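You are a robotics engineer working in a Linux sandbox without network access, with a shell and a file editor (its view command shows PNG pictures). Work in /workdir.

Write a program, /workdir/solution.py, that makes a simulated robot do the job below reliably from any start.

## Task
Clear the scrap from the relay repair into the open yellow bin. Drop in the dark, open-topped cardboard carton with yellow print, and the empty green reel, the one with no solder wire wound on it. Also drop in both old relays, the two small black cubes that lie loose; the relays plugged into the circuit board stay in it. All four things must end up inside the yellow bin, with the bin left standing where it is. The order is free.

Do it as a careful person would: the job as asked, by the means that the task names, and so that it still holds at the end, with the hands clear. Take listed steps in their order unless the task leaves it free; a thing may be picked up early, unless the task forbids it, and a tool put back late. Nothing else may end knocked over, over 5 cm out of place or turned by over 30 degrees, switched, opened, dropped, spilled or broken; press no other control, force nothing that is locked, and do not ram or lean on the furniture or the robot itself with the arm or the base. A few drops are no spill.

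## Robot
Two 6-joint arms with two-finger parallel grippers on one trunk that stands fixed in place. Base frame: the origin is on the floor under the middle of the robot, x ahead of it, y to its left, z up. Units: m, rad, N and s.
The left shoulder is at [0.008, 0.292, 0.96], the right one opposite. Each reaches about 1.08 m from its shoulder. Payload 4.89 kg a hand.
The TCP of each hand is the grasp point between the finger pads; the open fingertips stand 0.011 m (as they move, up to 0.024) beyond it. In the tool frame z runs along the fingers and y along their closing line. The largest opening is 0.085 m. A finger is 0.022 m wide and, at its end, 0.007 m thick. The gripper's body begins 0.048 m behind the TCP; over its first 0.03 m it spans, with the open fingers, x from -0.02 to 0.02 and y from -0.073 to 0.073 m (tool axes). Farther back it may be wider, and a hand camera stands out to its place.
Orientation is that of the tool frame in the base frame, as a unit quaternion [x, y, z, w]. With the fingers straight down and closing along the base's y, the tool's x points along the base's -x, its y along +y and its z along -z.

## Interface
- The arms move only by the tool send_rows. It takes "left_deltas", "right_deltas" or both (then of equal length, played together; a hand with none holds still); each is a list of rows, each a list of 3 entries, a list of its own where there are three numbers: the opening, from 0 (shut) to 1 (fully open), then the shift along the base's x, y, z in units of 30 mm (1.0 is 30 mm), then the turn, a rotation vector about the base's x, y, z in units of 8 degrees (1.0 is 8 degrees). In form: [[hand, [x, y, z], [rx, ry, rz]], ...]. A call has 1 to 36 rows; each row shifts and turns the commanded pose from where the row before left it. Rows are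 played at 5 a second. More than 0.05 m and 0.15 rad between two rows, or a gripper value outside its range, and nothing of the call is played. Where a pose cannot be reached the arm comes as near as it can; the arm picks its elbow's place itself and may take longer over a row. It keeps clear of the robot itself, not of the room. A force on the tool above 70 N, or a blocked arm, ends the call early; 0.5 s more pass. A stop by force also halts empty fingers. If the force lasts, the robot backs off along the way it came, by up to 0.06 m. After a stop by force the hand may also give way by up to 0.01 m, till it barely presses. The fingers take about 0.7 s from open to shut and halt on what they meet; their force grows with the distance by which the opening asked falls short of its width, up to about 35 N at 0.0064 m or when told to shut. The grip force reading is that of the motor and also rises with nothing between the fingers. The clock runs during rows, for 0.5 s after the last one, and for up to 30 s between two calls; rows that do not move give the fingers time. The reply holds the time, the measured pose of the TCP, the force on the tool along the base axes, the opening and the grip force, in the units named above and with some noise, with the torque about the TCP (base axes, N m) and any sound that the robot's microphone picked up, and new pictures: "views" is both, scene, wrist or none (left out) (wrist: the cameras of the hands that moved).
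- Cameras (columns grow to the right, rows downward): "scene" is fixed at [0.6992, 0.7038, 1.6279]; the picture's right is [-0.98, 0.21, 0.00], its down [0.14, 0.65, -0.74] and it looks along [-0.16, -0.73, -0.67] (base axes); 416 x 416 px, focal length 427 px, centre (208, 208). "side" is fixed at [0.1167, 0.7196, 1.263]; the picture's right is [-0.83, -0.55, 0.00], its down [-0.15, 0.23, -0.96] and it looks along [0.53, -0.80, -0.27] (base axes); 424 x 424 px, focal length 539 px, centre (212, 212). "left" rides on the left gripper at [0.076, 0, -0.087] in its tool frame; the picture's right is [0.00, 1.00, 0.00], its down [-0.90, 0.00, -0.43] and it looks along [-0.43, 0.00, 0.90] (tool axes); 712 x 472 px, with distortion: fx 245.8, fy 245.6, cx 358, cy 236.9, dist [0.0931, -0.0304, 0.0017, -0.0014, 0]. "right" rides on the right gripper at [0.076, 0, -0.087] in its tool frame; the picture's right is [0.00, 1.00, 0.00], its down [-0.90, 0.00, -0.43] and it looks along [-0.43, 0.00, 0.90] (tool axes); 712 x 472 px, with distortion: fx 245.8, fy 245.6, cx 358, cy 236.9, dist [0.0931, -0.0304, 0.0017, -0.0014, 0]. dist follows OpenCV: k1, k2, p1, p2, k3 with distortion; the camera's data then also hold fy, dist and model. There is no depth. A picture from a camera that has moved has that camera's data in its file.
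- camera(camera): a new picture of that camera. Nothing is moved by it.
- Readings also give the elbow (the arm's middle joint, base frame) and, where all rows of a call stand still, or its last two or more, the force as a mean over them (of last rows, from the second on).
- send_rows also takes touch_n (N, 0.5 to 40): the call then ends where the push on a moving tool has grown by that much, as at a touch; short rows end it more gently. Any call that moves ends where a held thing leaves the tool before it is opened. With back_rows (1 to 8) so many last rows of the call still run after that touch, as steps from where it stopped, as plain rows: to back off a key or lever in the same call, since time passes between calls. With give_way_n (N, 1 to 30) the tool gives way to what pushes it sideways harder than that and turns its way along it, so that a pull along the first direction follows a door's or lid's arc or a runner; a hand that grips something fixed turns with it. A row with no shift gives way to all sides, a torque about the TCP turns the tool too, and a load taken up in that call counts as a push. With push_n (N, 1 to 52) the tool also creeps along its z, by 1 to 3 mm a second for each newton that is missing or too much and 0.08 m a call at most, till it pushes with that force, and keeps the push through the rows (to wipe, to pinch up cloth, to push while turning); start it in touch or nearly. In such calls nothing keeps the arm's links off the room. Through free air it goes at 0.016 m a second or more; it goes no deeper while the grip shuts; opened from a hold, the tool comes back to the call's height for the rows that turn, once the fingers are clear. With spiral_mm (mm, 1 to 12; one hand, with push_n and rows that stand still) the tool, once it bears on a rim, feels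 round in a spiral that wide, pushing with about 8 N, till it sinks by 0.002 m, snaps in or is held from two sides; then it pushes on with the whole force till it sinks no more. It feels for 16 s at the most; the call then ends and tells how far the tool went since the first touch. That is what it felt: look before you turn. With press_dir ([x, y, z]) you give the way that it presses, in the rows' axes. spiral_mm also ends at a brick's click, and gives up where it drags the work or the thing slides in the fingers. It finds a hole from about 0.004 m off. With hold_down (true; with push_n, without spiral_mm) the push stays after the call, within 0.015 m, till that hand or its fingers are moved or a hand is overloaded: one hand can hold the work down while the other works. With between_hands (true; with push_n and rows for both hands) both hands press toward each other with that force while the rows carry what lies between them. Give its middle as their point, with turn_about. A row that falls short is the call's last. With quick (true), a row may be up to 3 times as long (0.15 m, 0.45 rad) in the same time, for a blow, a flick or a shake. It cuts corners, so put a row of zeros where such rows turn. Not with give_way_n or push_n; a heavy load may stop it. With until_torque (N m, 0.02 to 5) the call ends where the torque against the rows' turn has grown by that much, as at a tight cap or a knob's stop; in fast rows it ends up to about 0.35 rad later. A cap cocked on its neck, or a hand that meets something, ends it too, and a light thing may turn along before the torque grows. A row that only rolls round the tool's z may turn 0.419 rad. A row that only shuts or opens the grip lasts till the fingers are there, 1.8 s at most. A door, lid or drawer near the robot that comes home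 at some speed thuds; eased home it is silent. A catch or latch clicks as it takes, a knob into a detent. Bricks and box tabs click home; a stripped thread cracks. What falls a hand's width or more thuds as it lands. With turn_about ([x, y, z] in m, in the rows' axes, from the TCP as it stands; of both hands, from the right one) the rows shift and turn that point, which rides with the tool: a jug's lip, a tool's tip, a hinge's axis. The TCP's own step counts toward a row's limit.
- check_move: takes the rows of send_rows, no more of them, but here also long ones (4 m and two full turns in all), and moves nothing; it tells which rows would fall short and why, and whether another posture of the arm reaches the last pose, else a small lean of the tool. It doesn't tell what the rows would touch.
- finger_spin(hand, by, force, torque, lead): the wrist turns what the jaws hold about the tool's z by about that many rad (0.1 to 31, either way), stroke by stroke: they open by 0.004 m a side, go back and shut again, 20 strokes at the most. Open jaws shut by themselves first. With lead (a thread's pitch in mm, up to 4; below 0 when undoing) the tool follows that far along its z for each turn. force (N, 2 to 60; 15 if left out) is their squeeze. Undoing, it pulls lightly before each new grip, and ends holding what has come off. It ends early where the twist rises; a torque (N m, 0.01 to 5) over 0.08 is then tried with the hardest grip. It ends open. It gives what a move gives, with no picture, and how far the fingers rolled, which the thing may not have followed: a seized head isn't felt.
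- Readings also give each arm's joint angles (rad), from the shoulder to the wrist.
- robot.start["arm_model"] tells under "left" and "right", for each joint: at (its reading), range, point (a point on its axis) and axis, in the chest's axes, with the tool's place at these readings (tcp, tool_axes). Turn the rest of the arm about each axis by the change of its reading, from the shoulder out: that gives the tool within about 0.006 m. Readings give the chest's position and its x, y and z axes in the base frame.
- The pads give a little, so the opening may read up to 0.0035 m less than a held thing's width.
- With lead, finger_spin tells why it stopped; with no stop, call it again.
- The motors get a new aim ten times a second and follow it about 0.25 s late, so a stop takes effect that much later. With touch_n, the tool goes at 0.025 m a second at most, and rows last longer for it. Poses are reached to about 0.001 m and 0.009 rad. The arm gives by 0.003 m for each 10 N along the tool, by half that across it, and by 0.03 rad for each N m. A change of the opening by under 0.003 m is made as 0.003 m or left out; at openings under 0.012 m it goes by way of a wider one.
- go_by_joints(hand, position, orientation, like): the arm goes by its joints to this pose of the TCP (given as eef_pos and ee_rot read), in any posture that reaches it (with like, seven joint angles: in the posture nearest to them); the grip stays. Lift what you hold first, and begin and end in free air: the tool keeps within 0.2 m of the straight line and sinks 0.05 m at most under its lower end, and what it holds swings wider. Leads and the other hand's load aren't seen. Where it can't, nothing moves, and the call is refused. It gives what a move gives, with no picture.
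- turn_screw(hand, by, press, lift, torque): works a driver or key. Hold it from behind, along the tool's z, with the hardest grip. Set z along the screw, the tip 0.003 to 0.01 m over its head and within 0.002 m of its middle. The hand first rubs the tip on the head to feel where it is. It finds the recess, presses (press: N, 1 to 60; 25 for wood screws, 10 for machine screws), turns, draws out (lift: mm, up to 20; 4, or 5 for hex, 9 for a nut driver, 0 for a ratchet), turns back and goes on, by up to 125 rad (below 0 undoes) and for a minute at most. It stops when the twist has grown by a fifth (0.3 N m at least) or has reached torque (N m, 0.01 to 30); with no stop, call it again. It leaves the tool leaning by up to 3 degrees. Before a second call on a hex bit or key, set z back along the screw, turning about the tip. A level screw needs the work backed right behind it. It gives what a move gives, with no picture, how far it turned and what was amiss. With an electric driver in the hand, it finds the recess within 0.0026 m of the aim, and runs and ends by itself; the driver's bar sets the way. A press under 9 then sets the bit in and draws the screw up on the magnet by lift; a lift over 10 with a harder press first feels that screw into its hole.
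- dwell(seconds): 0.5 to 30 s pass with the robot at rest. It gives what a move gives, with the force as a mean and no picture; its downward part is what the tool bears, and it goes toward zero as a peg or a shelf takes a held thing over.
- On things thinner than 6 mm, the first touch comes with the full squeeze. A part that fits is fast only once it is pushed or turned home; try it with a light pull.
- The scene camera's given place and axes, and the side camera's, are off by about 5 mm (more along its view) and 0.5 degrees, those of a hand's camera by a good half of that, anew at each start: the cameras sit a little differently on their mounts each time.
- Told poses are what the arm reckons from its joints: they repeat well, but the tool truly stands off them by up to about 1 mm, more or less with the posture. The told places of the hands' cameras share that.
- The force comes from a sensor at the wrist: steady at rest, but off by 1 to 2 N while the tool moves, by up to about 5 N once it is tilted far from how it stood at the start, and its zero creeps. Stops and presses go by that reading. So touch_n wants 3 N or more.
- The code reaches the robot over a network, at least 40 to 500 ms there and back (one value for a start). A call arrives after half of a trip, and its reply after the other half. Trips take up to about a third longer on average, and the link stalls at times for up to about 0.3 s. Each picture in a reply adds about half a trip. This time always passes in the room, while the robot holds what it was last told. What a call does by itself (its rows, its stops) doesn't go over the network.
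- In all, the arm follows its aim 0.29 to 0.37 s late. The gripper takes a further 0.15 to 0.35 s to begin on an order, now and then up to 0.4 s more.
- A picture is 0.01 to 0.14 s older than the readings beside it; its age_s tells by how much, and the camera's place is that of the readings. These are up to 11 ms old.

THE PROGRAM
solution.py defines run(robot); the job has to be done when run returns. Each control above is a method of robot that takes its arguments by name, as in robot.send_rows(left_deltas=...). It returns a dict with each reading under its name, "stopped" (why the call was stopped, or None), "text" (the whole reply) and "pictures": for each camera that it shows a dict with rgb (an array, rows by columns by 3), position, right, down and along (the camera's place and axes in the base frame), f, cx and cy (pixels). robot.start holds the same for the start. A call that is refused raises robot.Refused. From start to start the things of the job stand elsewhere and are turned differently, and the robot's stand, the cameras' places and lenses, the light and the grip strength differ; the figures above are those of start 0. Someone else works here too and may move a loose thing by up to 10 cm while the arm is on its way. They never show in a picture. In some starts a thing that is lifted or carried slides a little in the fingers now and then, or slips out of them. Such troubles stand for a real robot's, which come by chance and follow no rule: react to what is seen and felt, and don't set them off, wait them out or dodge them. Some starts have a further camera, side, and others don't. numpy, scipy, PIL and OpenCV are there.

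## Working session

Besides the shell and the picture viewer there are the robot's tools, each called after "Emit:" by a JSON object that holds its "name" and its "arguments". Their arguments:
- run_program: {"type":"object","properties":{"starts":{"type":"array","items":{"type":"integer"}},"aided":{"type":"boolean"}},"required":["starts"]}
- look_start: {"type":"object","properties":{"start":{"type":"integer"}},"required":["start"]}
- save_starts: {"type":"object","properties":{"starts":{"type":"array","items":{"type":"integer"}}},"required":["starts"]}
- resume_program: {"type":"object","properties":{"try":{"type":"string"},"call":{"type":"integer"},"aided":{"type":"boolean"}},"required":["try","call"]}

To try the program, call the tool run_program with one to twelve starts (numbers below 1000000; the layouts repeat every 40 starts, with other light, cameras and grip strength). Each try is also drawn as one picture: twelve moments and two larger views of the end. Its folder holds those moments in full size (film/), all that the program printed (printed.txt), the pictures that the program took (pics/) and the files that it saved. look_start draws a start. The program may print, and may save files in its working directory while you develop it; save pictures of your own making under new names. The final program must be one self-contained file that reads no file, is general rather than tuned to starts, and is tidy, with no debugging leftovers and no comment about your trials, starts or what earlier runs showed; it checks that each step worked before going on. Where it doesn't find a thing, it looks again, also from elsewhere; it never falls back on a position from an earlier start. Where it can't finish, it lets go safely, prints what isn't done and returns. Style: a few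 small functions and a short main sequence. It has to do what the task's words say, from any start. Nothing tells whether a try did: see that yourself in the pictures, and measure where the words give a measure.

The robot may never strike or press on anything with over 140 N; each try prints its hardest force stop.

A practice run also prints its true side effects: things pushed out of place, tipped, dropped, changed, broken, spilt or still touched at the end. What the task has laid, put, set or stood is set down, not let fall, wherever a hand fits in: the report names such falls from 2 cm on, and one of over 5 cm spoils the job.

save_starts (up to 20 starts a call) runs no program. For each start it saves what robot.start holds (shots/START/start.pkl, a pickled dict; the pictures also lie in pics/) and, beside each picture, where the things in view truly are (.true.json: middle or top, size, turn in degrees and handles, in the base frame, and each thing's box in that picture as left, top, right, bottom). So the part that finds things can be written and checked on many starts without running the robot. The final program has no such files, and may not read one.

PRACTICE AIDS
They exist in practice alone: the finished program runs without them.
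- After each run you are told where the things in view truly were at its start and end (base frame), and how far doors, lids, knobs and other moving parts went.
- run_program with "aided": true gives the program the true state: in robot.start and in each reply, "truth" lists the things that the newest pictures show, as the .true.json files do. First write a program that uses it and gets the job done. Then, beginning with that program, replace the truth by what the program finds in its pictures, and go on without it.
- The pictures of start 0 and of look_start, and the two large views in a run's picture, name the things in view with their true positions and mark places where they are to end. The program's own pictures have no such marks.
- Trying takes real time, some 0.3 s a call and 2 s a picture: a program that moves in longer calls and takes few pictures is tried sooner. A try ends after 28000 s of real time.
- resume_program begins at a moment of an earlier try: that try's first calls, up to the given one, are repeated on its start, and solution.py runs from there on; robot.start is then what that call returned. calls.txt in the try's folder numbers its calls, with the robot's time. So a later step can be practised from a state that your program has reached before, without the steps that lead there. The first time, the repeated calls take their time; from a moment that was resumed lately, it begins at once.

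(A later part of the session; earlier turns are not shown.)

View /workdir/v/m.png

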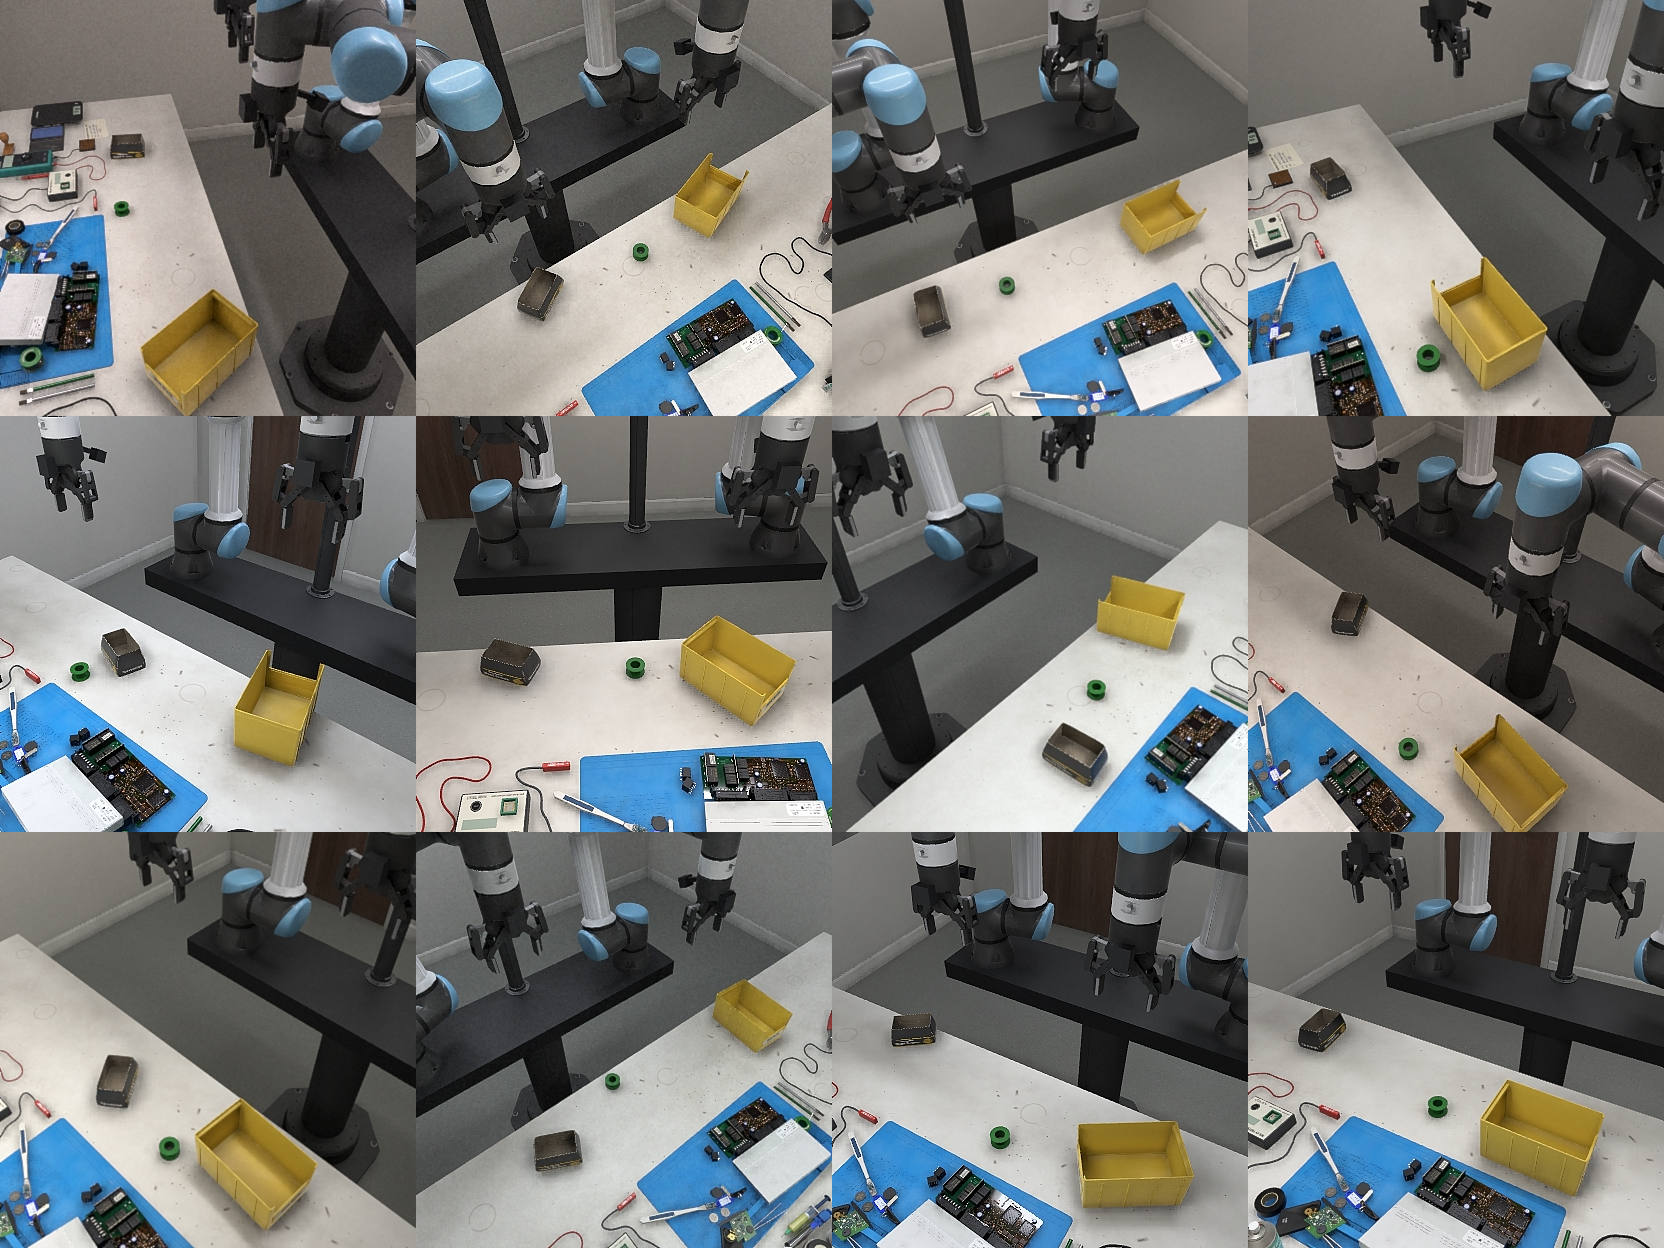

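```bash
cd /workdir; cat > base_dev.py <<'E'
import numpy as np, pickle, cv2
from scipy.spatial.transform import Rotation as Rot
DOWN=Rot.from_quat([0,1,0,0])
def orient(yaw,lean=0.0):
    return Rot.from_euler('z',yaw)*Rot.from_euler('y',-lean)*DOWN
class Dev:
    def __init__(s,robot):
        s.r=robot; s.st=dict(robot.start); s.grip={'left':1.0,'right':1.0}; s.n=0
    def pose(s,h): return np.array(s.st[h+'_eef_pos']),Rot.from_quat(s.st[h+'_ee_rot'])
    def move(s,h,p=None,R=None,grip=None,step=0.04,views='none',hold=0,**k):
        p0,R0=s.pose(h)
        d=np.zeros(3) if p is None else np.array(p)-p0
        w=np.zeros(3) if R is None else (R*R0.inv()).as_rotvec()
        if grip is not None: s.grip[h]=grip
        n=int(max(1,np.ceil(np.linalg.norm(d)/step),np.ceil(np.linalg.norm(w)/0.13)))
        rows=[[s.grip[h],(d/n/0.03).tolist(),(w/n/np.radians(8)).tolist()]]*n+[[s.grip[h],[0,0,0],[0,0,0]]]*hold
        for i in range(0,len(rows),36):
            o=s.r.send_rows(**{h+'_deltas':rows[i:i+36]},views=views,**k); s.st.update(o)
        p1,R1=s.pose(h)
        print('move',h,np.round(p1,4),'err',None if p is None else np.round(p1-p,4),None if R is None else np.round((R*R1.inv()).as_rotvec(),4),'w',o[h+'_width'],o[h+'_grasp_force'],'F',o[h+'_ft_force'],'stop',o['stopped'],'t',o['time_s'])
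        return o
    def snap(s,c,tag=''):
        o=s.r.camera(camera=c); p=dict(o['pictures'][c]); p['truth']=o.get('truth'); p['cam']=c
        p['state']={k:v for k,v in s.st.items() if k not in('pictures','text','truth','arm_model')}
        pickle.dump(p,open(f'snap_{s.n:02d}_{c}_{tag}.pkl','wb')); s.n+=1
        return o
E
cat base_dev.py > solution.py; cat >> solution.py <<'E'
def run(robot):
    d=Dev(robot)
    T=robot.start['truth']
    print(type(T), str(T)[:600])
    if isinstance(T,dict): T=T.get('things',T)
    g=lambda n:[t for t in T if t['name']==n]
    B=np.array(g('scrap parts bin')[0]['centre']); C=np.array(g('box of wood screws')[0]['centre']); E=np.array(g('empty reel')[0]['centre']); r=np.array(g('old relay')[0]['centre'])
    o=d.move('left',[0.45,0.4,1.2],orient(0)); print(o['text'])
    o=d.move('right',C+[0,0,0.15],orient(0)); o=d.snap('right','carton'); print(o['text'], list(o))
    d.move('right',C+[0.07,0,0.08],orient(0)); d.snap('right','carton')
    d.move('right',C+[0,0.02,0.06],orient(-1.57)); d.snap('right','carton')
    d.move('right',C+[0,0,0.15],orient(0))
    d.move('right',E+[0,0,0.15],orient(0)); d.snap('right','reel')
    d.move('right',E+[0,0,0.05],orient(0)); d.snap('right','reel')
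    d.move('right',E+[0,0,0.15],orient(0))
    d.move('right',r+[-0.03,0,0.15],orient(0.26,0.3)); d.snap('right','relay')
    d.move('right',r+[0.0,0,0.07],orient(0.26,0.3)); d.snap('right','relay')
    d.move('right',r+[0.02,0,0.06],orient(0.26,0.15)); d.snap('right','relay')
    d.move('right',None,None,grip=0.35,hold=3); d.snap('right','relay'); d.snap('side'); d.snap('scene')
    print(robot.check_move(right_deltas=[[1,[5,0,0],[0,0,0]]]))
    d.move('right',[0.6,-0.25,1.15],orient(0),grip=1.0)
    d.move('left',B+[0,0,0.25],orient(0)); d.snap('left','bin')
    d.move('left',B+[0.06,0,0.15],orient(0)); d.snap('left','bin')
    d.move('left',B+[0.0,0,0.15],orient(0.56-3.14+1.0)); d.snap('left','bin')
    d.move('left',[0.8,0.2,1.0],orient(0,0.2)); d.snap('left','full')
E
```

```text
(no output)
```

Emit:
{"name": "run_program", "arguments": {"starts": [0], "aided": true}}

```text
start 0: the program ran to its end; ended at 51 s after 33 calls; force stops 0; side effects: none; picture: runs/003_start0/film.png
truly, at the start (base frame, m): box of wood screws middle [0.701, -0.47, 0.876], turned 173.0 degrees; scrap parts bin middle [0.625, 0.296, 0.9], turned 122.0 degrees; empty reel middle [0.742, -0.186, 0.862], turned -34.0 degrees; old relay middle [0.844, -0.004, 0.861], turned 15.0 degrees; old relay middle [0.866, -0.002, 0.861], turned -135.0 degrees
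truly, at the end (base frame, m): box of wood screws middle [0.661, -0.504, 0.876], turned 167.0 degrees; scrap parts bin middle [0.625, 0.296, 0.9], turned 122.0 degrees; empty reel middle [0.742, -0.186, 0.862], turned -34.0 degrees; old relay middle [0.844, -0.004, 0.861], turned 15.0 degrees; old relay middle [0.866, -0.002, 0.861], turned -135.0 degrees; new relay middle [0.836, 0.097, 0.863], turned -96.0 degrees; control board middle [0.865, 0.119, 0.869], turned -96.0 degrees; new relay middle [0.856, 0.095, 0.863], turned -96.0 degrees; lacquer brush middle [0.898, 0.278, 0.854], turned 2.0 degrees; cover flap middle [0.922, 0.108, 0.88], turned to -0.0 degrees (shut 0.0, open 110.0); flux brush middle [0.898, 0.298, 0.854], turned 2.0 degrees; small solder reel middle [0.946, 0.235, 0.866], turned -90.0 degrees; tip tinner tin middle [0.98, 0.168, 0.871], turned -70.0 degrees; module cover middle [0.967, 0.102, 0.88], turned -97.0 degrees; silicone work mat middle [0.918, 0.038, 0.857], turned -90.0 degrees; iron cord middle [0.876, 0.396, 0.856]
truly, parts that move: test key slides from 0 (shut) to 2 (open) mm: -0 at the start, -0 to -0 on the way, -0 at the end; meter dial turns from 0 (shut) to 120 (open) degrees: 0 at the start, 0 to 0 on the way, 0 at the end; top drawer slides from 0 (shut) to 455 (open) mm: 0 at the start, 0 to 0 on the way, 0 at the end; black tweezers leg turns from 0 (shut) to 2 (open) degrees: -0 at the start, -0 to -0 on the way, -0 at the end; cover flap turns from 0 (shut) to 110 (open) degrees: -0 at the start, -0 to -0 on the way, -0 at the end; key ring turns from -70 (shut) to 70 (open) degrees: -0 at the start, -0 to -0 on the way, -0 at the end
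elay', 'centre': [0.866, -0.002, 0.861], 'size': [0.017, 0.017, 0.017], 'yaw': -135.0, 'tilt': 90, 'foot_top_z': [0.853, 0.87]}, {'name': 'round battery lid', 'centre': [0.923, -0.06, 0.855], 'size': [0.026, 0.024, 0.004], 'yaw': -102.0, 'tilt': 0, 'foot_top_z': [0.853, 0.857]}, {'name': 'car key', 'centre': [0.941, -0.024, 0.86], 'size': [0.046, 0.042, 0.008], 'yaw': -90.0, 'tilt': 7, 'foot_top_z': [0.853, 0.868]}, {'name': 'silicone work mat', 'centre': [0.918, 0.038, 0.857], 'size': [0.448, 0.252, 0.015], 'yaw': -90.0, 'tilt': 0, 'foot_top_z': [0.85, 0.865]}, {'name': 'new relay', 'centre': [0.856, 0.095, 0.863], 'size': [0.017, 0.017, 0.017], 'yaw': -96.0, 'tilt': 0, 'foot_top_z': [0.855, 0.872]}, {'name': 'key tag', 'centre': [0.947, -0.056, 0.855], 'size': [0.05, 0.019, 0.004], 'yaw': -106.0, 'tilt': 0, 'foot_top_z': [0.853, 0.857]}, {'name': 'new relay', 'centre': [0.836, 0.097, 0.863], 'size': [0.017, 0.017, 0.017], 'yaw': -96.0, 'tilt': 0, 'foot_top_z': [0.855, 0.872]}, {'name': 'control board', 'centre': [0.865, 0.119, 0.869], 'size': [0.191, 0.094, 0.031], 'yaw': -96.0, 'tilt': 0, 'foot_top_z': [0.853, 0.884]}, {'name': 'cover flap', 'centre': [0.922, 0.108, 0.88], 'handles': [[0.911, 0.11, 0.877]], 'moves': 'turns', 'axis': [0.13, 0.98, 0.14], 'pivot': [0.953, 0.196, 0.898], 'now': -0.0, 'shut_open': [0.0, 110.0]}, {'name': 'old coin cell', 'centre': [0.962, -0.076, 0.855], 'size': [0.02, 0.02, 0.003], 'yaw': -60.0, 'tilt': 0, 'foot_top_z': [0.853, 0.856]}, {'name': 'black tweezers leg', 'centre': [0.979, -0.074, 0.859], 'moves': 'turns', 'axis': [-0.97, 0.23, 0.0], 'pivot': [0.971, -0.107, 0.858], 'now': -0.0, 'shut_open': [0.0, 2.0]}, {'name': 'black tweezers', 'centre': [0.979, -0.07, 0.857], 'size': [0.076, 0.009, 0.001], 'yaw': 77.0, 'tilt': 0, 'foot_top_z':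 [0.856, 0.858]}], 'pictures': {}}
move right [ 0.6003 -0.2503  1.1491] err [ 0.0003 -0.0003 -0.0009] [ 0.    -0.002  0.004] w 0.0853 0.0 F [0.3, 0.1, -0.4] stop None t 36.0
move left [0.6252 0.2968 1.1512] err [0.0002 0.0008 0.0012] [0. 0. 0.] w 0.0853 0.0 F [-0.4, -0.1, -0.2] stop None t 39.0
move left [0.6847 0.2951 1.0493] err [-0.0003 -0.0009 -0.0007] [0. 0. 0.] w 0.0853 0.0 F [-0.7, -0.1, 0.7] stop None t 41.8
move left [0.6254 0.2963 1.0505] err [0.0004 0.0003 0.0005] [ 0.0057  0.0028 -0.0035] w 0.0853 0.0 F [0.3, -0.4, -0.1] stop None t 45.9
move left [0.7997 0.2002 1.    ] err [-0.0003  0.0002  0.    ] [-0.0006 -0.0076  0.006 ] w 0.0853 0.1 F [-0.1, 0.5, -1.2] stop None t 49.9
```

```bash
cd /workdir; ls runs runs/003_start0 runs/003_start0/pics | head -80; cut -c1-420 runs/003_start0/printed.txt | head -70; cat runs/003_start0/calls.txt | cut -c1-200 | head -12
```

```text
runs:
003_start0

runs/003_start0:
calls.txt
film
film.png
pics
printed.txt
snap_00_right_carton.pkl
snap_01_right_carton.pkl
snap_02_right_carton.pkl
snap_03_right_reel.pkl
snap_04_right_reel.pkl
snap_05_right_relay.pkl
snap_06_right_relay.pkl
snap_07_right_relay.pkl
snap_08_right_relay.pkl
snap_09_side_.pkl
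snap_10_scene_.pkl
snap_11_left_bin.pkl
snap_12_left_bin.pkl
snap_13_left_bin.pkl
snap_14_left_full.pkl
solution.py

runs/003_start0/pics:
000_left.json
000_left.png
000_right.json
000_right.png
000_scene.json
000_scene.png
000_side.json
000_side.png
004_right.json
004_right.png
006_right.json
006_right.png
009_right.json
009_right.png
013_right.json
013_right.png
015_right.json
015_right.png
019_right.json
019_right.png
021_right.json
021_right.png
023_right.json
023_right.png
026_right.json
026_right.png
027_side.json
027_side.png
028_scene.json
028_scene.png
033_left.json
033_left.png
035_left.json
035_left.png
038_left.json
038_left.png
040_left.json
040_left.png
<class 'list'> [{'name': 'box of wood screws', 'centre': [0.701, -0.47, 0.876], 'size': [0.112, 0.072, 0.052], 'yaw': 173.0, 'tilt': 0, 'foot_top_z': [0.85, 0.902]}, {'name': 'scrap parts bin', 'centre': [0.625, 0.296, 0.9], 'size': [0.12, 0.188, 0.1], 'yaw': 122.0, 'tilt': 0, 'foot_top_z': [0.85, 0.95], 'handles': [[0.703, 0.345, 0.902]]}, {'name': 'empty reel', 'centre': [0.742, -0.186, 0.862], 'size': [0.041, 0.04
move left [0.4497 0.4001 1.2005] err [-0.0003  0.0001  0.0005] [0.004 0.    0.   ] w 0.0853 0.1 F [0.3, -0.4, -0.1] stop None t 2.4
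time_s: 2.4
left_eef_pos: [0.4497, 0.4001, 1.2005]
left_ee_rot: [0.0, 1.0, -0.002, 0.0]
left_ft_force: [0.3, -0.4, -0.1]
left_wrist_torque: [0.05, 0.06, 0.01]
left_width: 0.0853
left_grasp_force: 0.1
left_joint angles: [-0.302, -0.283, 0.0, 1.663, 1.379, 1.567, -0.304]
left_elbow: [-0.051, 0.3779, 1.3682]
right_eef_pos: [0.4289, -0.2016, 1.2667]
right_ee_rot: [0.0, 1.0, 0.0, 0.002]
right_ft_force: [0.5, 0.3, -0.4]
right_wrist_torque: [-0.04, 0.06, 0.01]
right_width: 0.0853
right_grasp_force: 0.0
right_joint angles: [0.216, -0.152, 0.0, 1.389, 1.241, 1.571, 0.216]
right_elbow: [-0.0041, -0.4268, 1.3799]
left joints allow a turn about the tool's z of: [2.618, -3.316]
chest position: [-0.0, -0.0001, 0.9599]
chest axes: [[1.0, 0.0001, 0.0], [-0.0001, 1.0, 0.0001], [0.0, -0.0001, 1.0]]
move right [ 0.7015 -0.4705  1.0259] err [ 0.0005 -0.0005 -0.0001] [0.    0.002 0.   ] w 0.0853 0.1 F [-0.2, 0.5, 0.2] stop None t 5.7
taken ['stopped', 'text', 'taken', 'truth', 'pictures']
move right [ 0.7705 -0.469   0.9557] err [-0.0005  0.001  -0.0003] [ 0.    -0.006  0.   ] w 0.0853 0.1 F [0.4, 0.4, 0.5] stop None t 7.8
move right [ 0.7016 -0.4503  0.9362] err [ 0.0006 -0.0003  0.0002] [0.0042 0.0014 0.0008] w 0.0853 0.0 F [0.1, 0.2, 0.3] stop None t 11.8
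move right [ 0.7019 -0.4699  1.0258] err [ 0.0009  0.0001 -0.0002] [ 0.004 -0.004  0.002] w 0.0853 0.2 F [-0.1, 0.7, 0.0] stop None t 15.8
move right [ 0.7423 -0.1851  1.0122] err [0.0003 0.0009 0.0002] [-0.004  0.004 -0.004] w 0.0853 0.0 F [0.2, 0.2, -0.5] stop None t 18.3
move right [ 0.7419 -0.1862  0.9127] err [-0.0001 -0.0002  0.0007] [0.002 0.    0.006] w 0.0853 0.0 F [0.0, 0.5, 0.1] stop None t 20.3
move right [ 0.7416 -0.1857  1.0114] err [-0.0004  0.0003 -0.0006] [ 0.002 -0.002 -0.004] w 0.0853 0.0 F [0.2, 0.3, -0.4] stop None t 22.3
move right [ 0.814  -0.0043  1.0103] err [ 0.     -0.0003 -0.0007] [-0.0043 -0.0051 -0.0023] w 0.0853 0.0 F [0.4, -0.8, -1.0] stop None t 24.4
move right [ 0.8445 -0.0047  0.9318] err [ 0.0005 -0.0007  0.0008] [-0.004   0.0052 -0.0001] w 0.0853 0.0 F [0.7, -0.6, -0.1] stop None t 26.4
move right [ 0.863  -0.0034  0.9212] err [-0.001   0.0006  0.0002] [ 0.0033  0.0018 -0.0011] w 0.0853 0.0 F [0.1, 0.1, 0.2] stop None t 28.2
move right [ 0.8632 -0.0035  0.9208] err None None w 0.0301 0.0 F [0.3, -0.2, -0.1] stop None t 31.1
{'stopped': None, 'text': 'right hand would fall short: row 1 (row 1: joint 3 at its end (1 is at the shoulder); short by 0.11 m and 0.0 rad; no clear posture reaches the last pose from here)', 'right hand would fall short': 'row 1 (row 1: joint 3 at its end (1 is at the shoulder); short by 0.11 m and 0.0 rad; no clear posture reaches the last pose from here)', 'truth': [{'name': 'box of wood screws', 'centre': [0.66
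move right [ 0.6003 -0.2503  1.1491] err [ 0.0003 -0.0003 -0.0009] [ 0.    -0.002  0.004] w 0.0853 0.0 F [0.3, 0.1, -0.4] stop None t 36.0
move left [0.6252 0.2968 1.1512] err [0.0002 0.0008 0.0012] [0. 0. 0.] w 0.0853 0.0 F [-0.4, -0.1, -0.2] stop None t 39.0
move left [0.6847 0.2951 1.0493] err [-0.0003 -0.0009 -0.0007] [0. 0. 0.] w 0.0853 0.0 F [-0.7, -0.1, 0.7] stop None t 41.8
move left [0.6254 0.2963 1.0505] err [0.0004 0.0003 0.0005] [ 0.0057  0.0028 -0.0035] w 0.0853 0.0 F [0.3, -0.4, -0.1] stop None t 45.9
move left [0.7997 0.2002 1.    ] err [-0.0003  0.0002  0.    ] [-0.0006 -0.0076  0.006 ] w 0.0853 0.1 F [-0.1, 0.5, -1.2] stop None t 49.9
1 2.4 s send_rows
2 5.7 s send_rows
3 6.1 s camera
4 7.8 s send_rows
5 8.1 s camera
6 11.8 s send_rows
7 12.1 s camera
8 15.8 s send_rows
9 18.3 s send_rows
10 18.6 s camera
11 20.3 s send_rows
12 20.6 s camera
```

```bash
cd /workdir; cat > mt.py <<'E'
import sys, cv2, numpy as np
# usage: mt.py out cols scale files...
out,cols,sc=sys.argv[1],int(sys.argv[2]),float(sys.argv[3])
ims=[]
for f in sys.argv[4:]:
    im=cv2.imread(f); c=np.zeros((472,712,3),np.uint8)
    if im.shape[0]>472 or im.shape[1]>712:
        k=min(472/im.shape[0],712/im.shape[1]); im=cv2.resize(im,None,fx=k,fy=k,interpolation=cv2.INTER_AREA)
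    c[:im.shape[0],:im.shape[1]]=im[:472,:712]
    c=cv2.resize(c,None,fx=sc,fy=sc,interpolation=cv2.INTER_AREA if sc<1 else cv2.INTER_CUBIC)
    cv2.putText(c,'/'.join(f.split('/')[-3:]).replace('pics/',''),(4,14),0,0.45,(0,255,255),1); ims.append(c)
while len(ims)%cols: ims.append(np.zeros_like(ims[0]))
cv2.imwrite(out,np.vstack([np.hstack(ims[i:i+cols]) for i in range(0,len(ims),cols)]))
E
P=runs/003_start0/pics; python3 mt.py v/a.png 2 1 $P/004_right.png $P/006_right.png $P/009_right.png $P/013_right.png $P/015_right.png $P/019_right.png;  python3 mt.py v/b.png 2 1 $P/021_right.png $P/026_right.png $P/033_left.png $P/035_left.png $P/038_left.png $P/040_left.png
```

```text
(no output)
```

View /workdir/v/a.png

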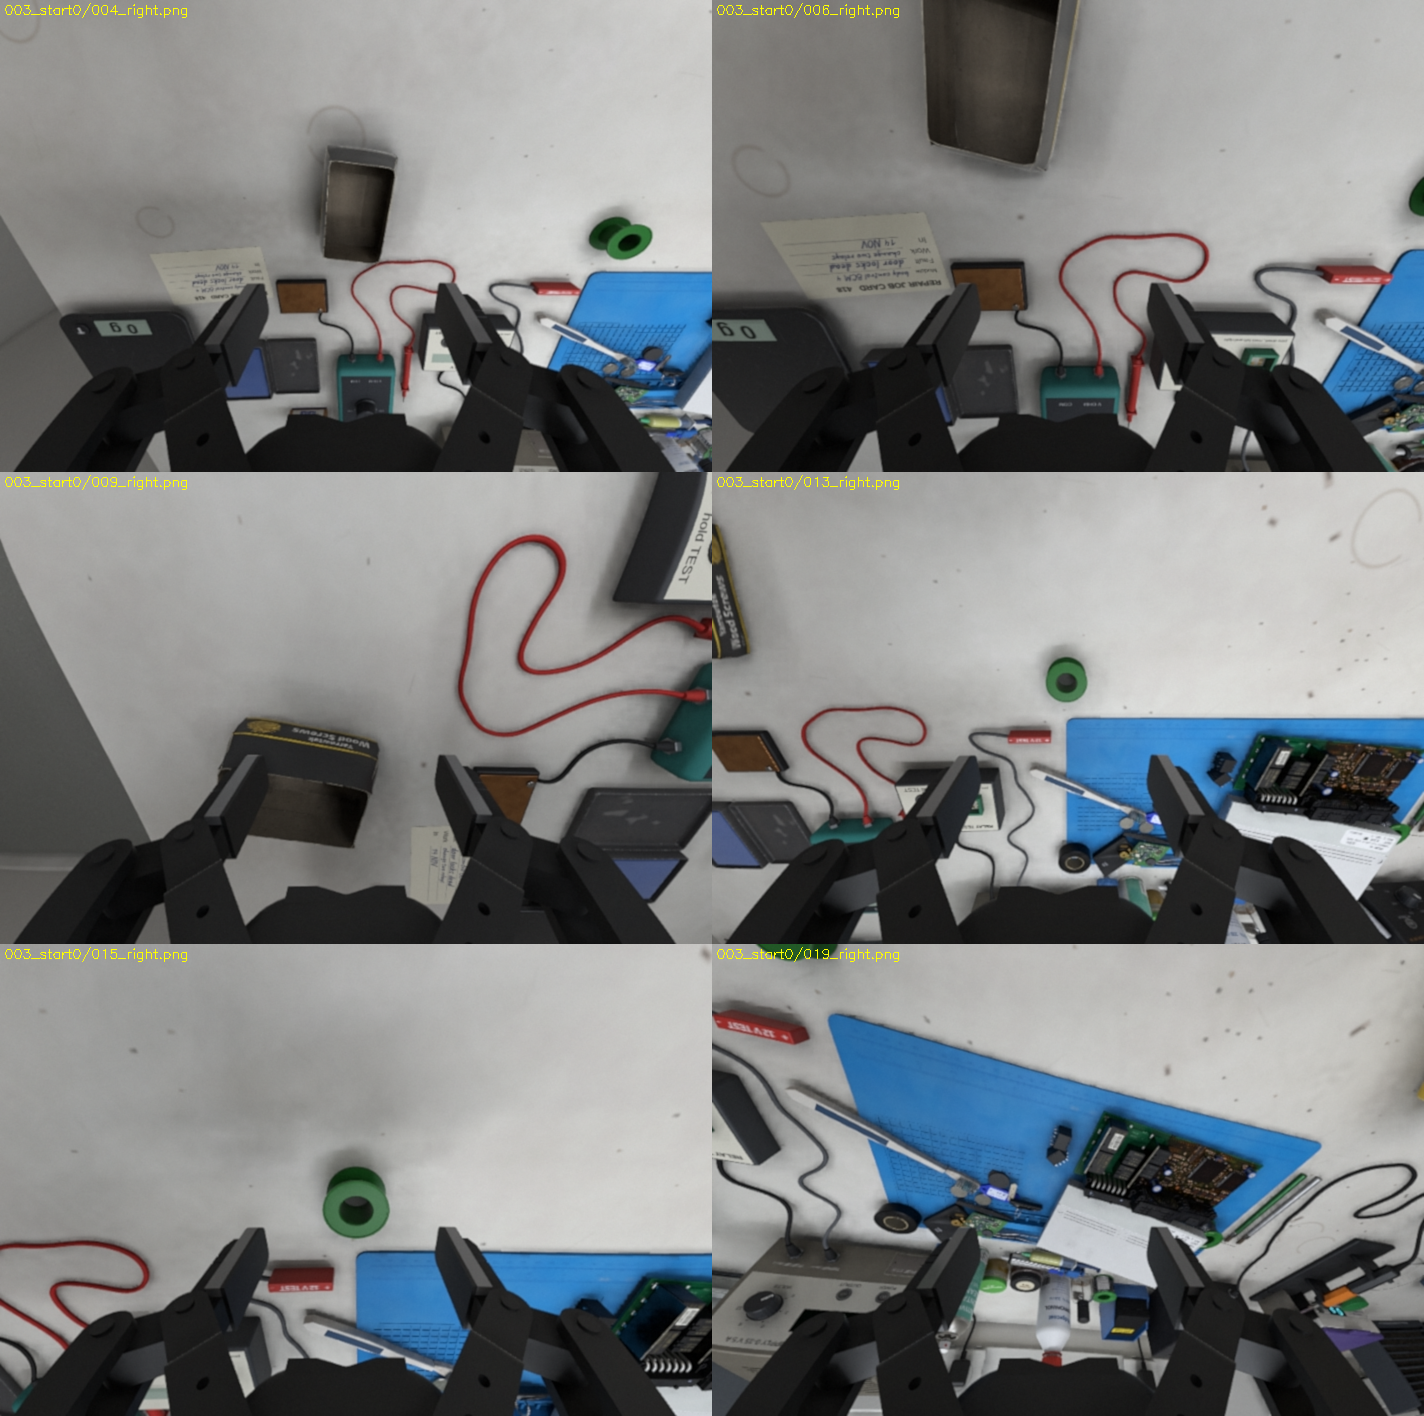

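View /workdir/v/b.png

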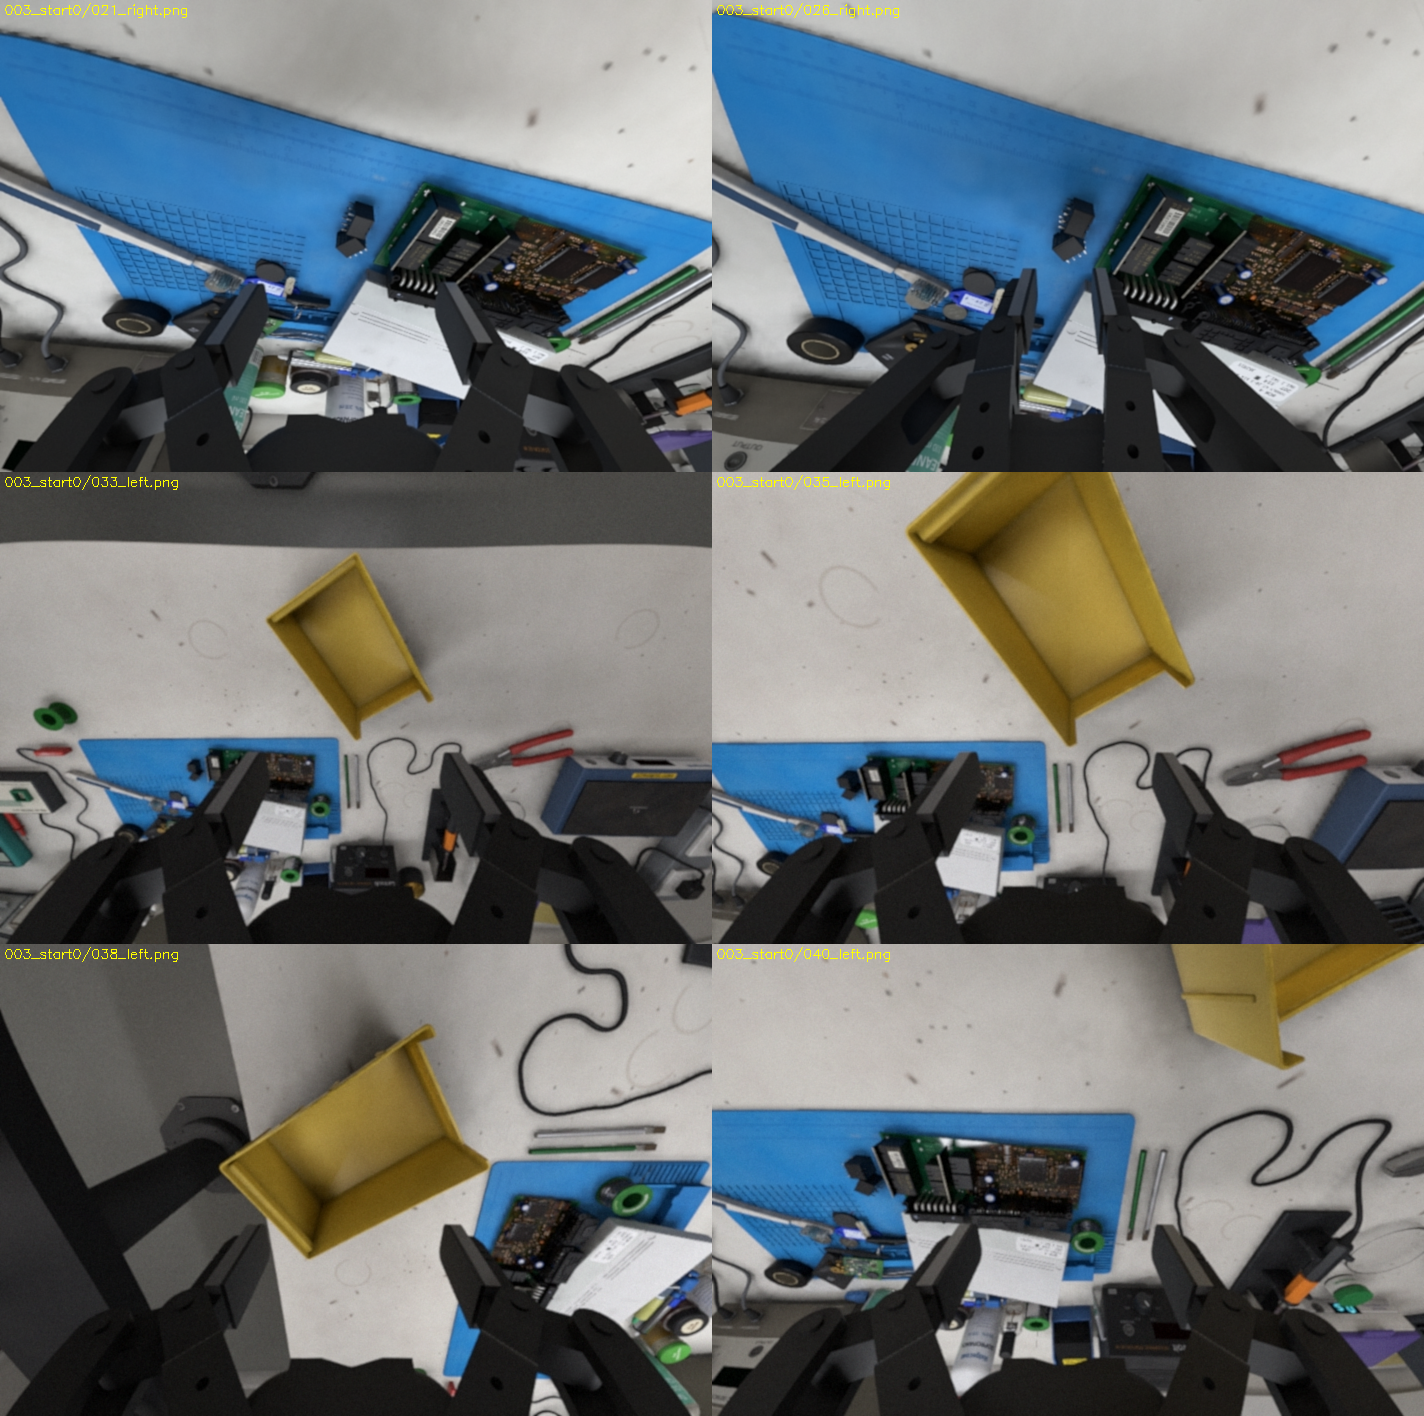

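```bash
cd /workdir; cat > cam.py <<'E'
import numpy as np, cv2, pickle
def project(p,X):
    X=np.asarray(X,float); A=np.array([p['right'],p['down'],p['along']])
    c=(X-p['position'])@A.T; x=c[...,0]/c[...,2]; y=c[...,1]/c[...,2]
    if 'dist' in p:
        k1,k2,p1,p2,k3=p['dist']; r2=x*x+y*y; g=1+k1*r2+k2*r2**2
        x,y=x*g+2*p1*x*y+p2*(r2+2*x*x), y*g+p1*(r2+2*y*y)+2*p2*x*y
    return np.stack([p['f']*x+p['cx'],p.get('fy',p['f'])*y+p['cy']],-1)
def ray(p,uv):
    uv=np.asarray(uv,float).reshape(-1,1,2)
    K=np.array([[p['f'],0,p['cx']],[0,p.get('fy',p['f']),p['cy']],[0,0,1]])
    n=cv2.undistortPointsIter(uv,K,np.array(p.get('dist',np.zeros(5)),float),None,None,(3,50,1e-9)).reshape(-1,2)
    return np.c_[n,np.ones(len(n))]@np.array([p['right'],p['down'],p['along']])
def onplane(p,uv,z):
    d=ray(p,uv); return p['position']+d*((z-p['position'][2])/d[:,2])[:,None]
def tri(obs):
    A=np.zeros((3,3)); b=np.zeros(3)
    for p,uv in obs:
        d=ray(p,uv)[0]; d/=np.linalg.norm(d); M=np.eye(3)-np.outer(d,d); A+=M; b+=M@p['position']
    return np.linalg.solve(A,b)
def load(f): return pickle.load(open(f,'rb'))
def boxpts(c,size,yaw):
    a=np.radians(yaw); R=np.array([[np.cos(a),-np.sin(a),0],[np.sin(a),np.cos(a),0],[0,0,1]])
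    return np.array([[x,y,z] for z in(-.5,.5) for x,y in((-.5,-.5),(.5,-.5),(.5,.5),(-.5,.5))])*size@R.T+c
def crop(p,X,half,k,boxes=(),gain=1.0):
    u,v=project(p,X).astype(int); im=cv2.copyMakeBorder(p['rgb'],half,half,half,half,0)[v:v+2*half,u:u+2*half]
    im=(255*(im/255.)**(1/gain)).astype(np.uint8)
    im=cv2.resize(im,None,fx=k,fy=k,interpolation=cv2.INTER_CUBIC)
    for P in boxes:
        q=((project(p,P)-[u-half,v-half]+0.5)*k).astype(int)
        for i in range(4):
            for a,b in((i,(i+1)%4),(4+i,4+(i+1)%4),(i,i+4)): cv2.line(im,tuple(q[a]),tuple(q[b]),(255,0,255),1)
    return im
E
cat > t.py <<'E'
from cam import *; import glob
fs=sorted(glob.glob('runs/003_start0/snap*'))
rows=[]
for i in (6,8,14):
    p=load(fs[i]); bs=[boxpts(t['centre'],t['size'],t['yaw']) for t in p['truth'] if t['name']=='old relay']
    rows.append(np.vstack([crop(p,[0.855,0.0,0.861],55,4,gain=1.8),crop(p,[0.855,0,0.861],55,4,bs,gain=1.8)]))
cv2.imwrite('v/a.png',np.hstack(rows)[...,::-1])
p=load(fs[8])
for t in p['truth']: print(t['name'],t['centre'],t.get('size'),t.get('yaw'))
E
python3 t.py
```

```text
box of wood screws [0.661, -0.504, 0.876] [0.112, 0.072, 0.052] 167.0
scrap parts bin [0.625, 0.296, 0.9] [0.12, 0.188, 0.1] 122.0
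empty reel [0.742, -0.186, 0.862] [0.041, 0.041, 0.024] -34.0
old relay [0.844, -0.004, 0.861] [0.017, 0.017, 0.017] 15.0
old relay [0.866, -0.002, 0.861] [0.017, 0.017, 0.017] -135.0
round battery lid [0.923, -0.06, 0.855] [0.026, 0.024, 0.004] -102.0
car key [0.941, -0.024, 0.86] [0.046, 0.042, 0.008] -90.0
silicone work mat [0.918, 0.038, 0.857] [0.448, 0.252, 0.015] -90.0
new relay [0.856, 0.095, 0.863] [0.017, 0.017, 0.017] -96.0
key tag [0.947, -0.056, 0.855] [0.05, 0.019, 0.004] -106.0
new relay [0.836, 0.097, 0.863] [0.017, 0.017, 0.017] -96.0
control board [0.865, 0.119, 0.869] [0.191, 0.094, 0.031] -96.0
cover flap [0.922, 0.108, 0.88] None None
old coin cell [0.962, -0.076, 0.855] [0.02, 0.02, 0.003] -60.0
black tweezers leg [0.979, -0.074, 0.859] None None
black tweezers [0.979, -0.07, 0.857] [0.076, 0.009, 0.001] 77.0
```

View /workdir/v/a.png

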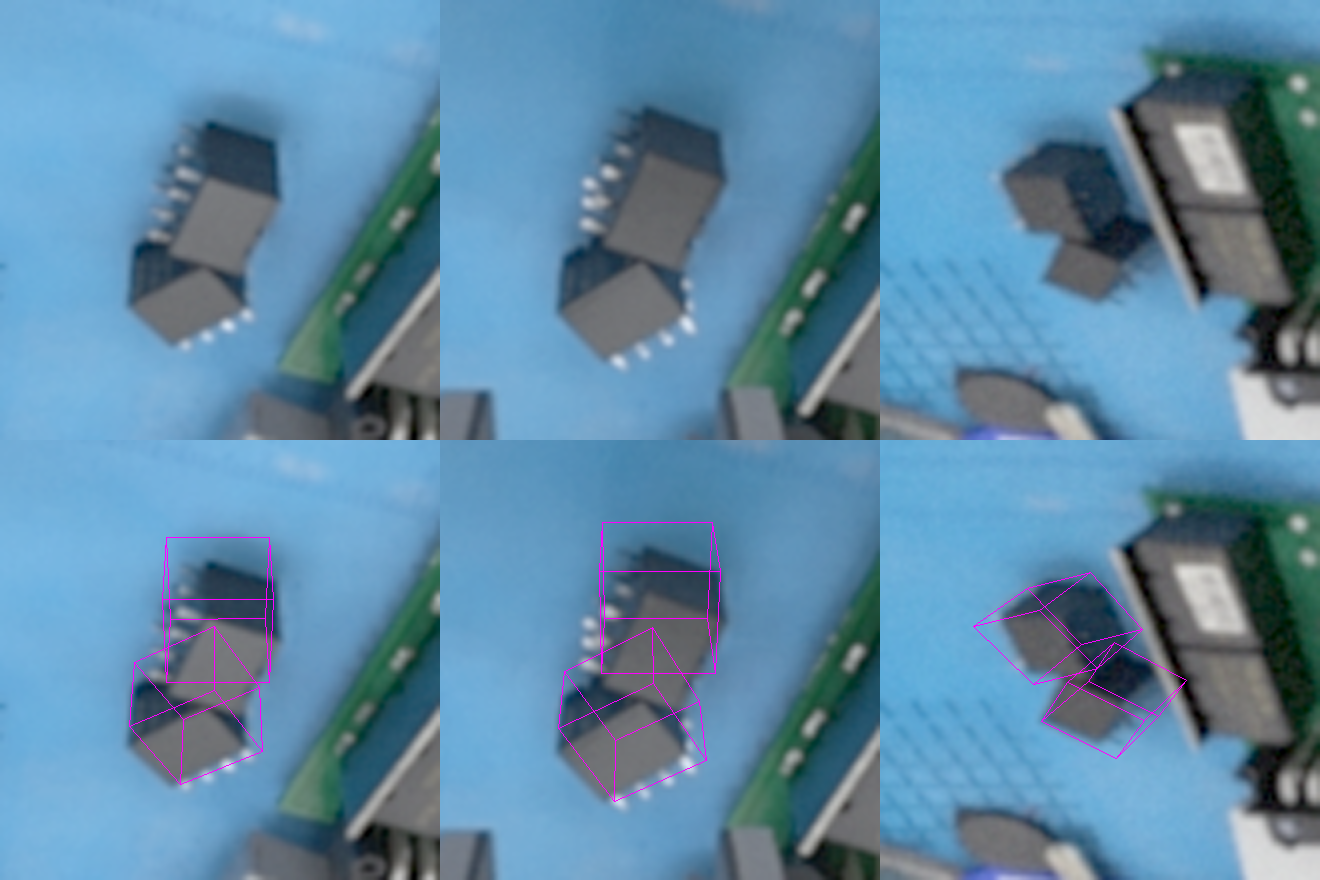

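```bash
cd /workdir; cat > t.py <<'E'
from cam import *; import glob
fs=sorted(glob.glob('runs/003_start0/snap*'))
np.set_printoptions(precision=4,suppress=True)
p=load(fs[8]); u,v=project(p,[0.855,0,0.861]).astype(int)
def px(x,y): return [(x-440)/4-0.5+u-55,y/4-0.5+v-55]
for q in ([(648,150),(725,178),(684,272),(603,243)],[(641,262),(684,320),(610,360),(557,312)]):
    P=onplane(p,[px(*a) for a in q],0.87); d=np.roll(P,-1,0)-P
    print(P.mean(0),np.linalg.norm(d,axis=1),np.degrees(np.arctan2(d[:,1],d[:,0])))
print('board edge',onplane(p,[px(876,120),px(728,388)],0.857))
# orthographic top views in object frames
def ortho(p,c,yaw,z,half,res,gain=1.5):
    n=int(2*half/res); g=(np.arange(n)-n/2+.5)*res; X,Y=np.meshgrid(g,-g); a=np.radians(yaw)
    W=np.stack([c[0]+X*np.cos(a)-Y*np.sin(a),c[1]+X*np.sin(a)+Y*np.cos(a),0*X+z],-1)
    m=project(p,W).astype(np.float32); im=cv2.remap(p['rgb'],m[...,0],m[...,1],cv2.INTER_CUBIC)
    im=(255*(im/255.)**(1/gain)).astype(np.uint8)
    for k in range(-int(half*100),int(half*100)+1):
        i=int(n/2+k*0.01/res); L=14 if k%5==0 else 6
        cv2.line(im,(i,n//2-L),(i,n//2+L),(255,0,255),1); cv2.line(im,(n//2-L,i),(n//2+L,i),(255,0,255),1)
    return im
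b=[0.625,0.296]
r1=[ortho(load(fs[i]),b,32,z,0.11,0.0005) for i,z in((11,0.95),(13,0.95),(11,0.856))]
r2=[ortho(load(fs[0]),[0.701,-0.47],173,0.902,0.077,0.00035,2),ortho(load(fs[0]),[0.701,-0.47],173,0.85,0.077,0.00035,2),ortho(load(fs[2]),[0.661,-0.504],167,0.85,0.077,0.00035,2)]
r2=[cv2.resize(i,(440,440)) for i in r2]
cv2.imwrite('v/a.png',np.vstack([np.hstack(r1),np.hstack(r2)])[...,::-1])
E
python3 t.py; python3 mt.py v/b.png 3 0.8 runs/003_start0/pics/027_side.png runs/003_start0/pics/028_scene.png shots/3/pics/000_side.png shots/5/pics/000_side.png shots/8/pics/000_side.png shots/12/pics/000_side.png
```

```text
[ 0.848 -0.002  0.87 ] [0.012  0.0173 0.0134 0.017 ] [ 82.9035  -3.2085 -98.2224 172.0632]
[ 0.8678 -0.0032  0.87  ] [0.0131 0.0144 0.0128 0.0163] [  46.8101  -40.3116 -124.8884  140.7715]
board edge [[0.8314 0.027  0.857 ]
 [0.8887 0.0222 0.857 ]]
```

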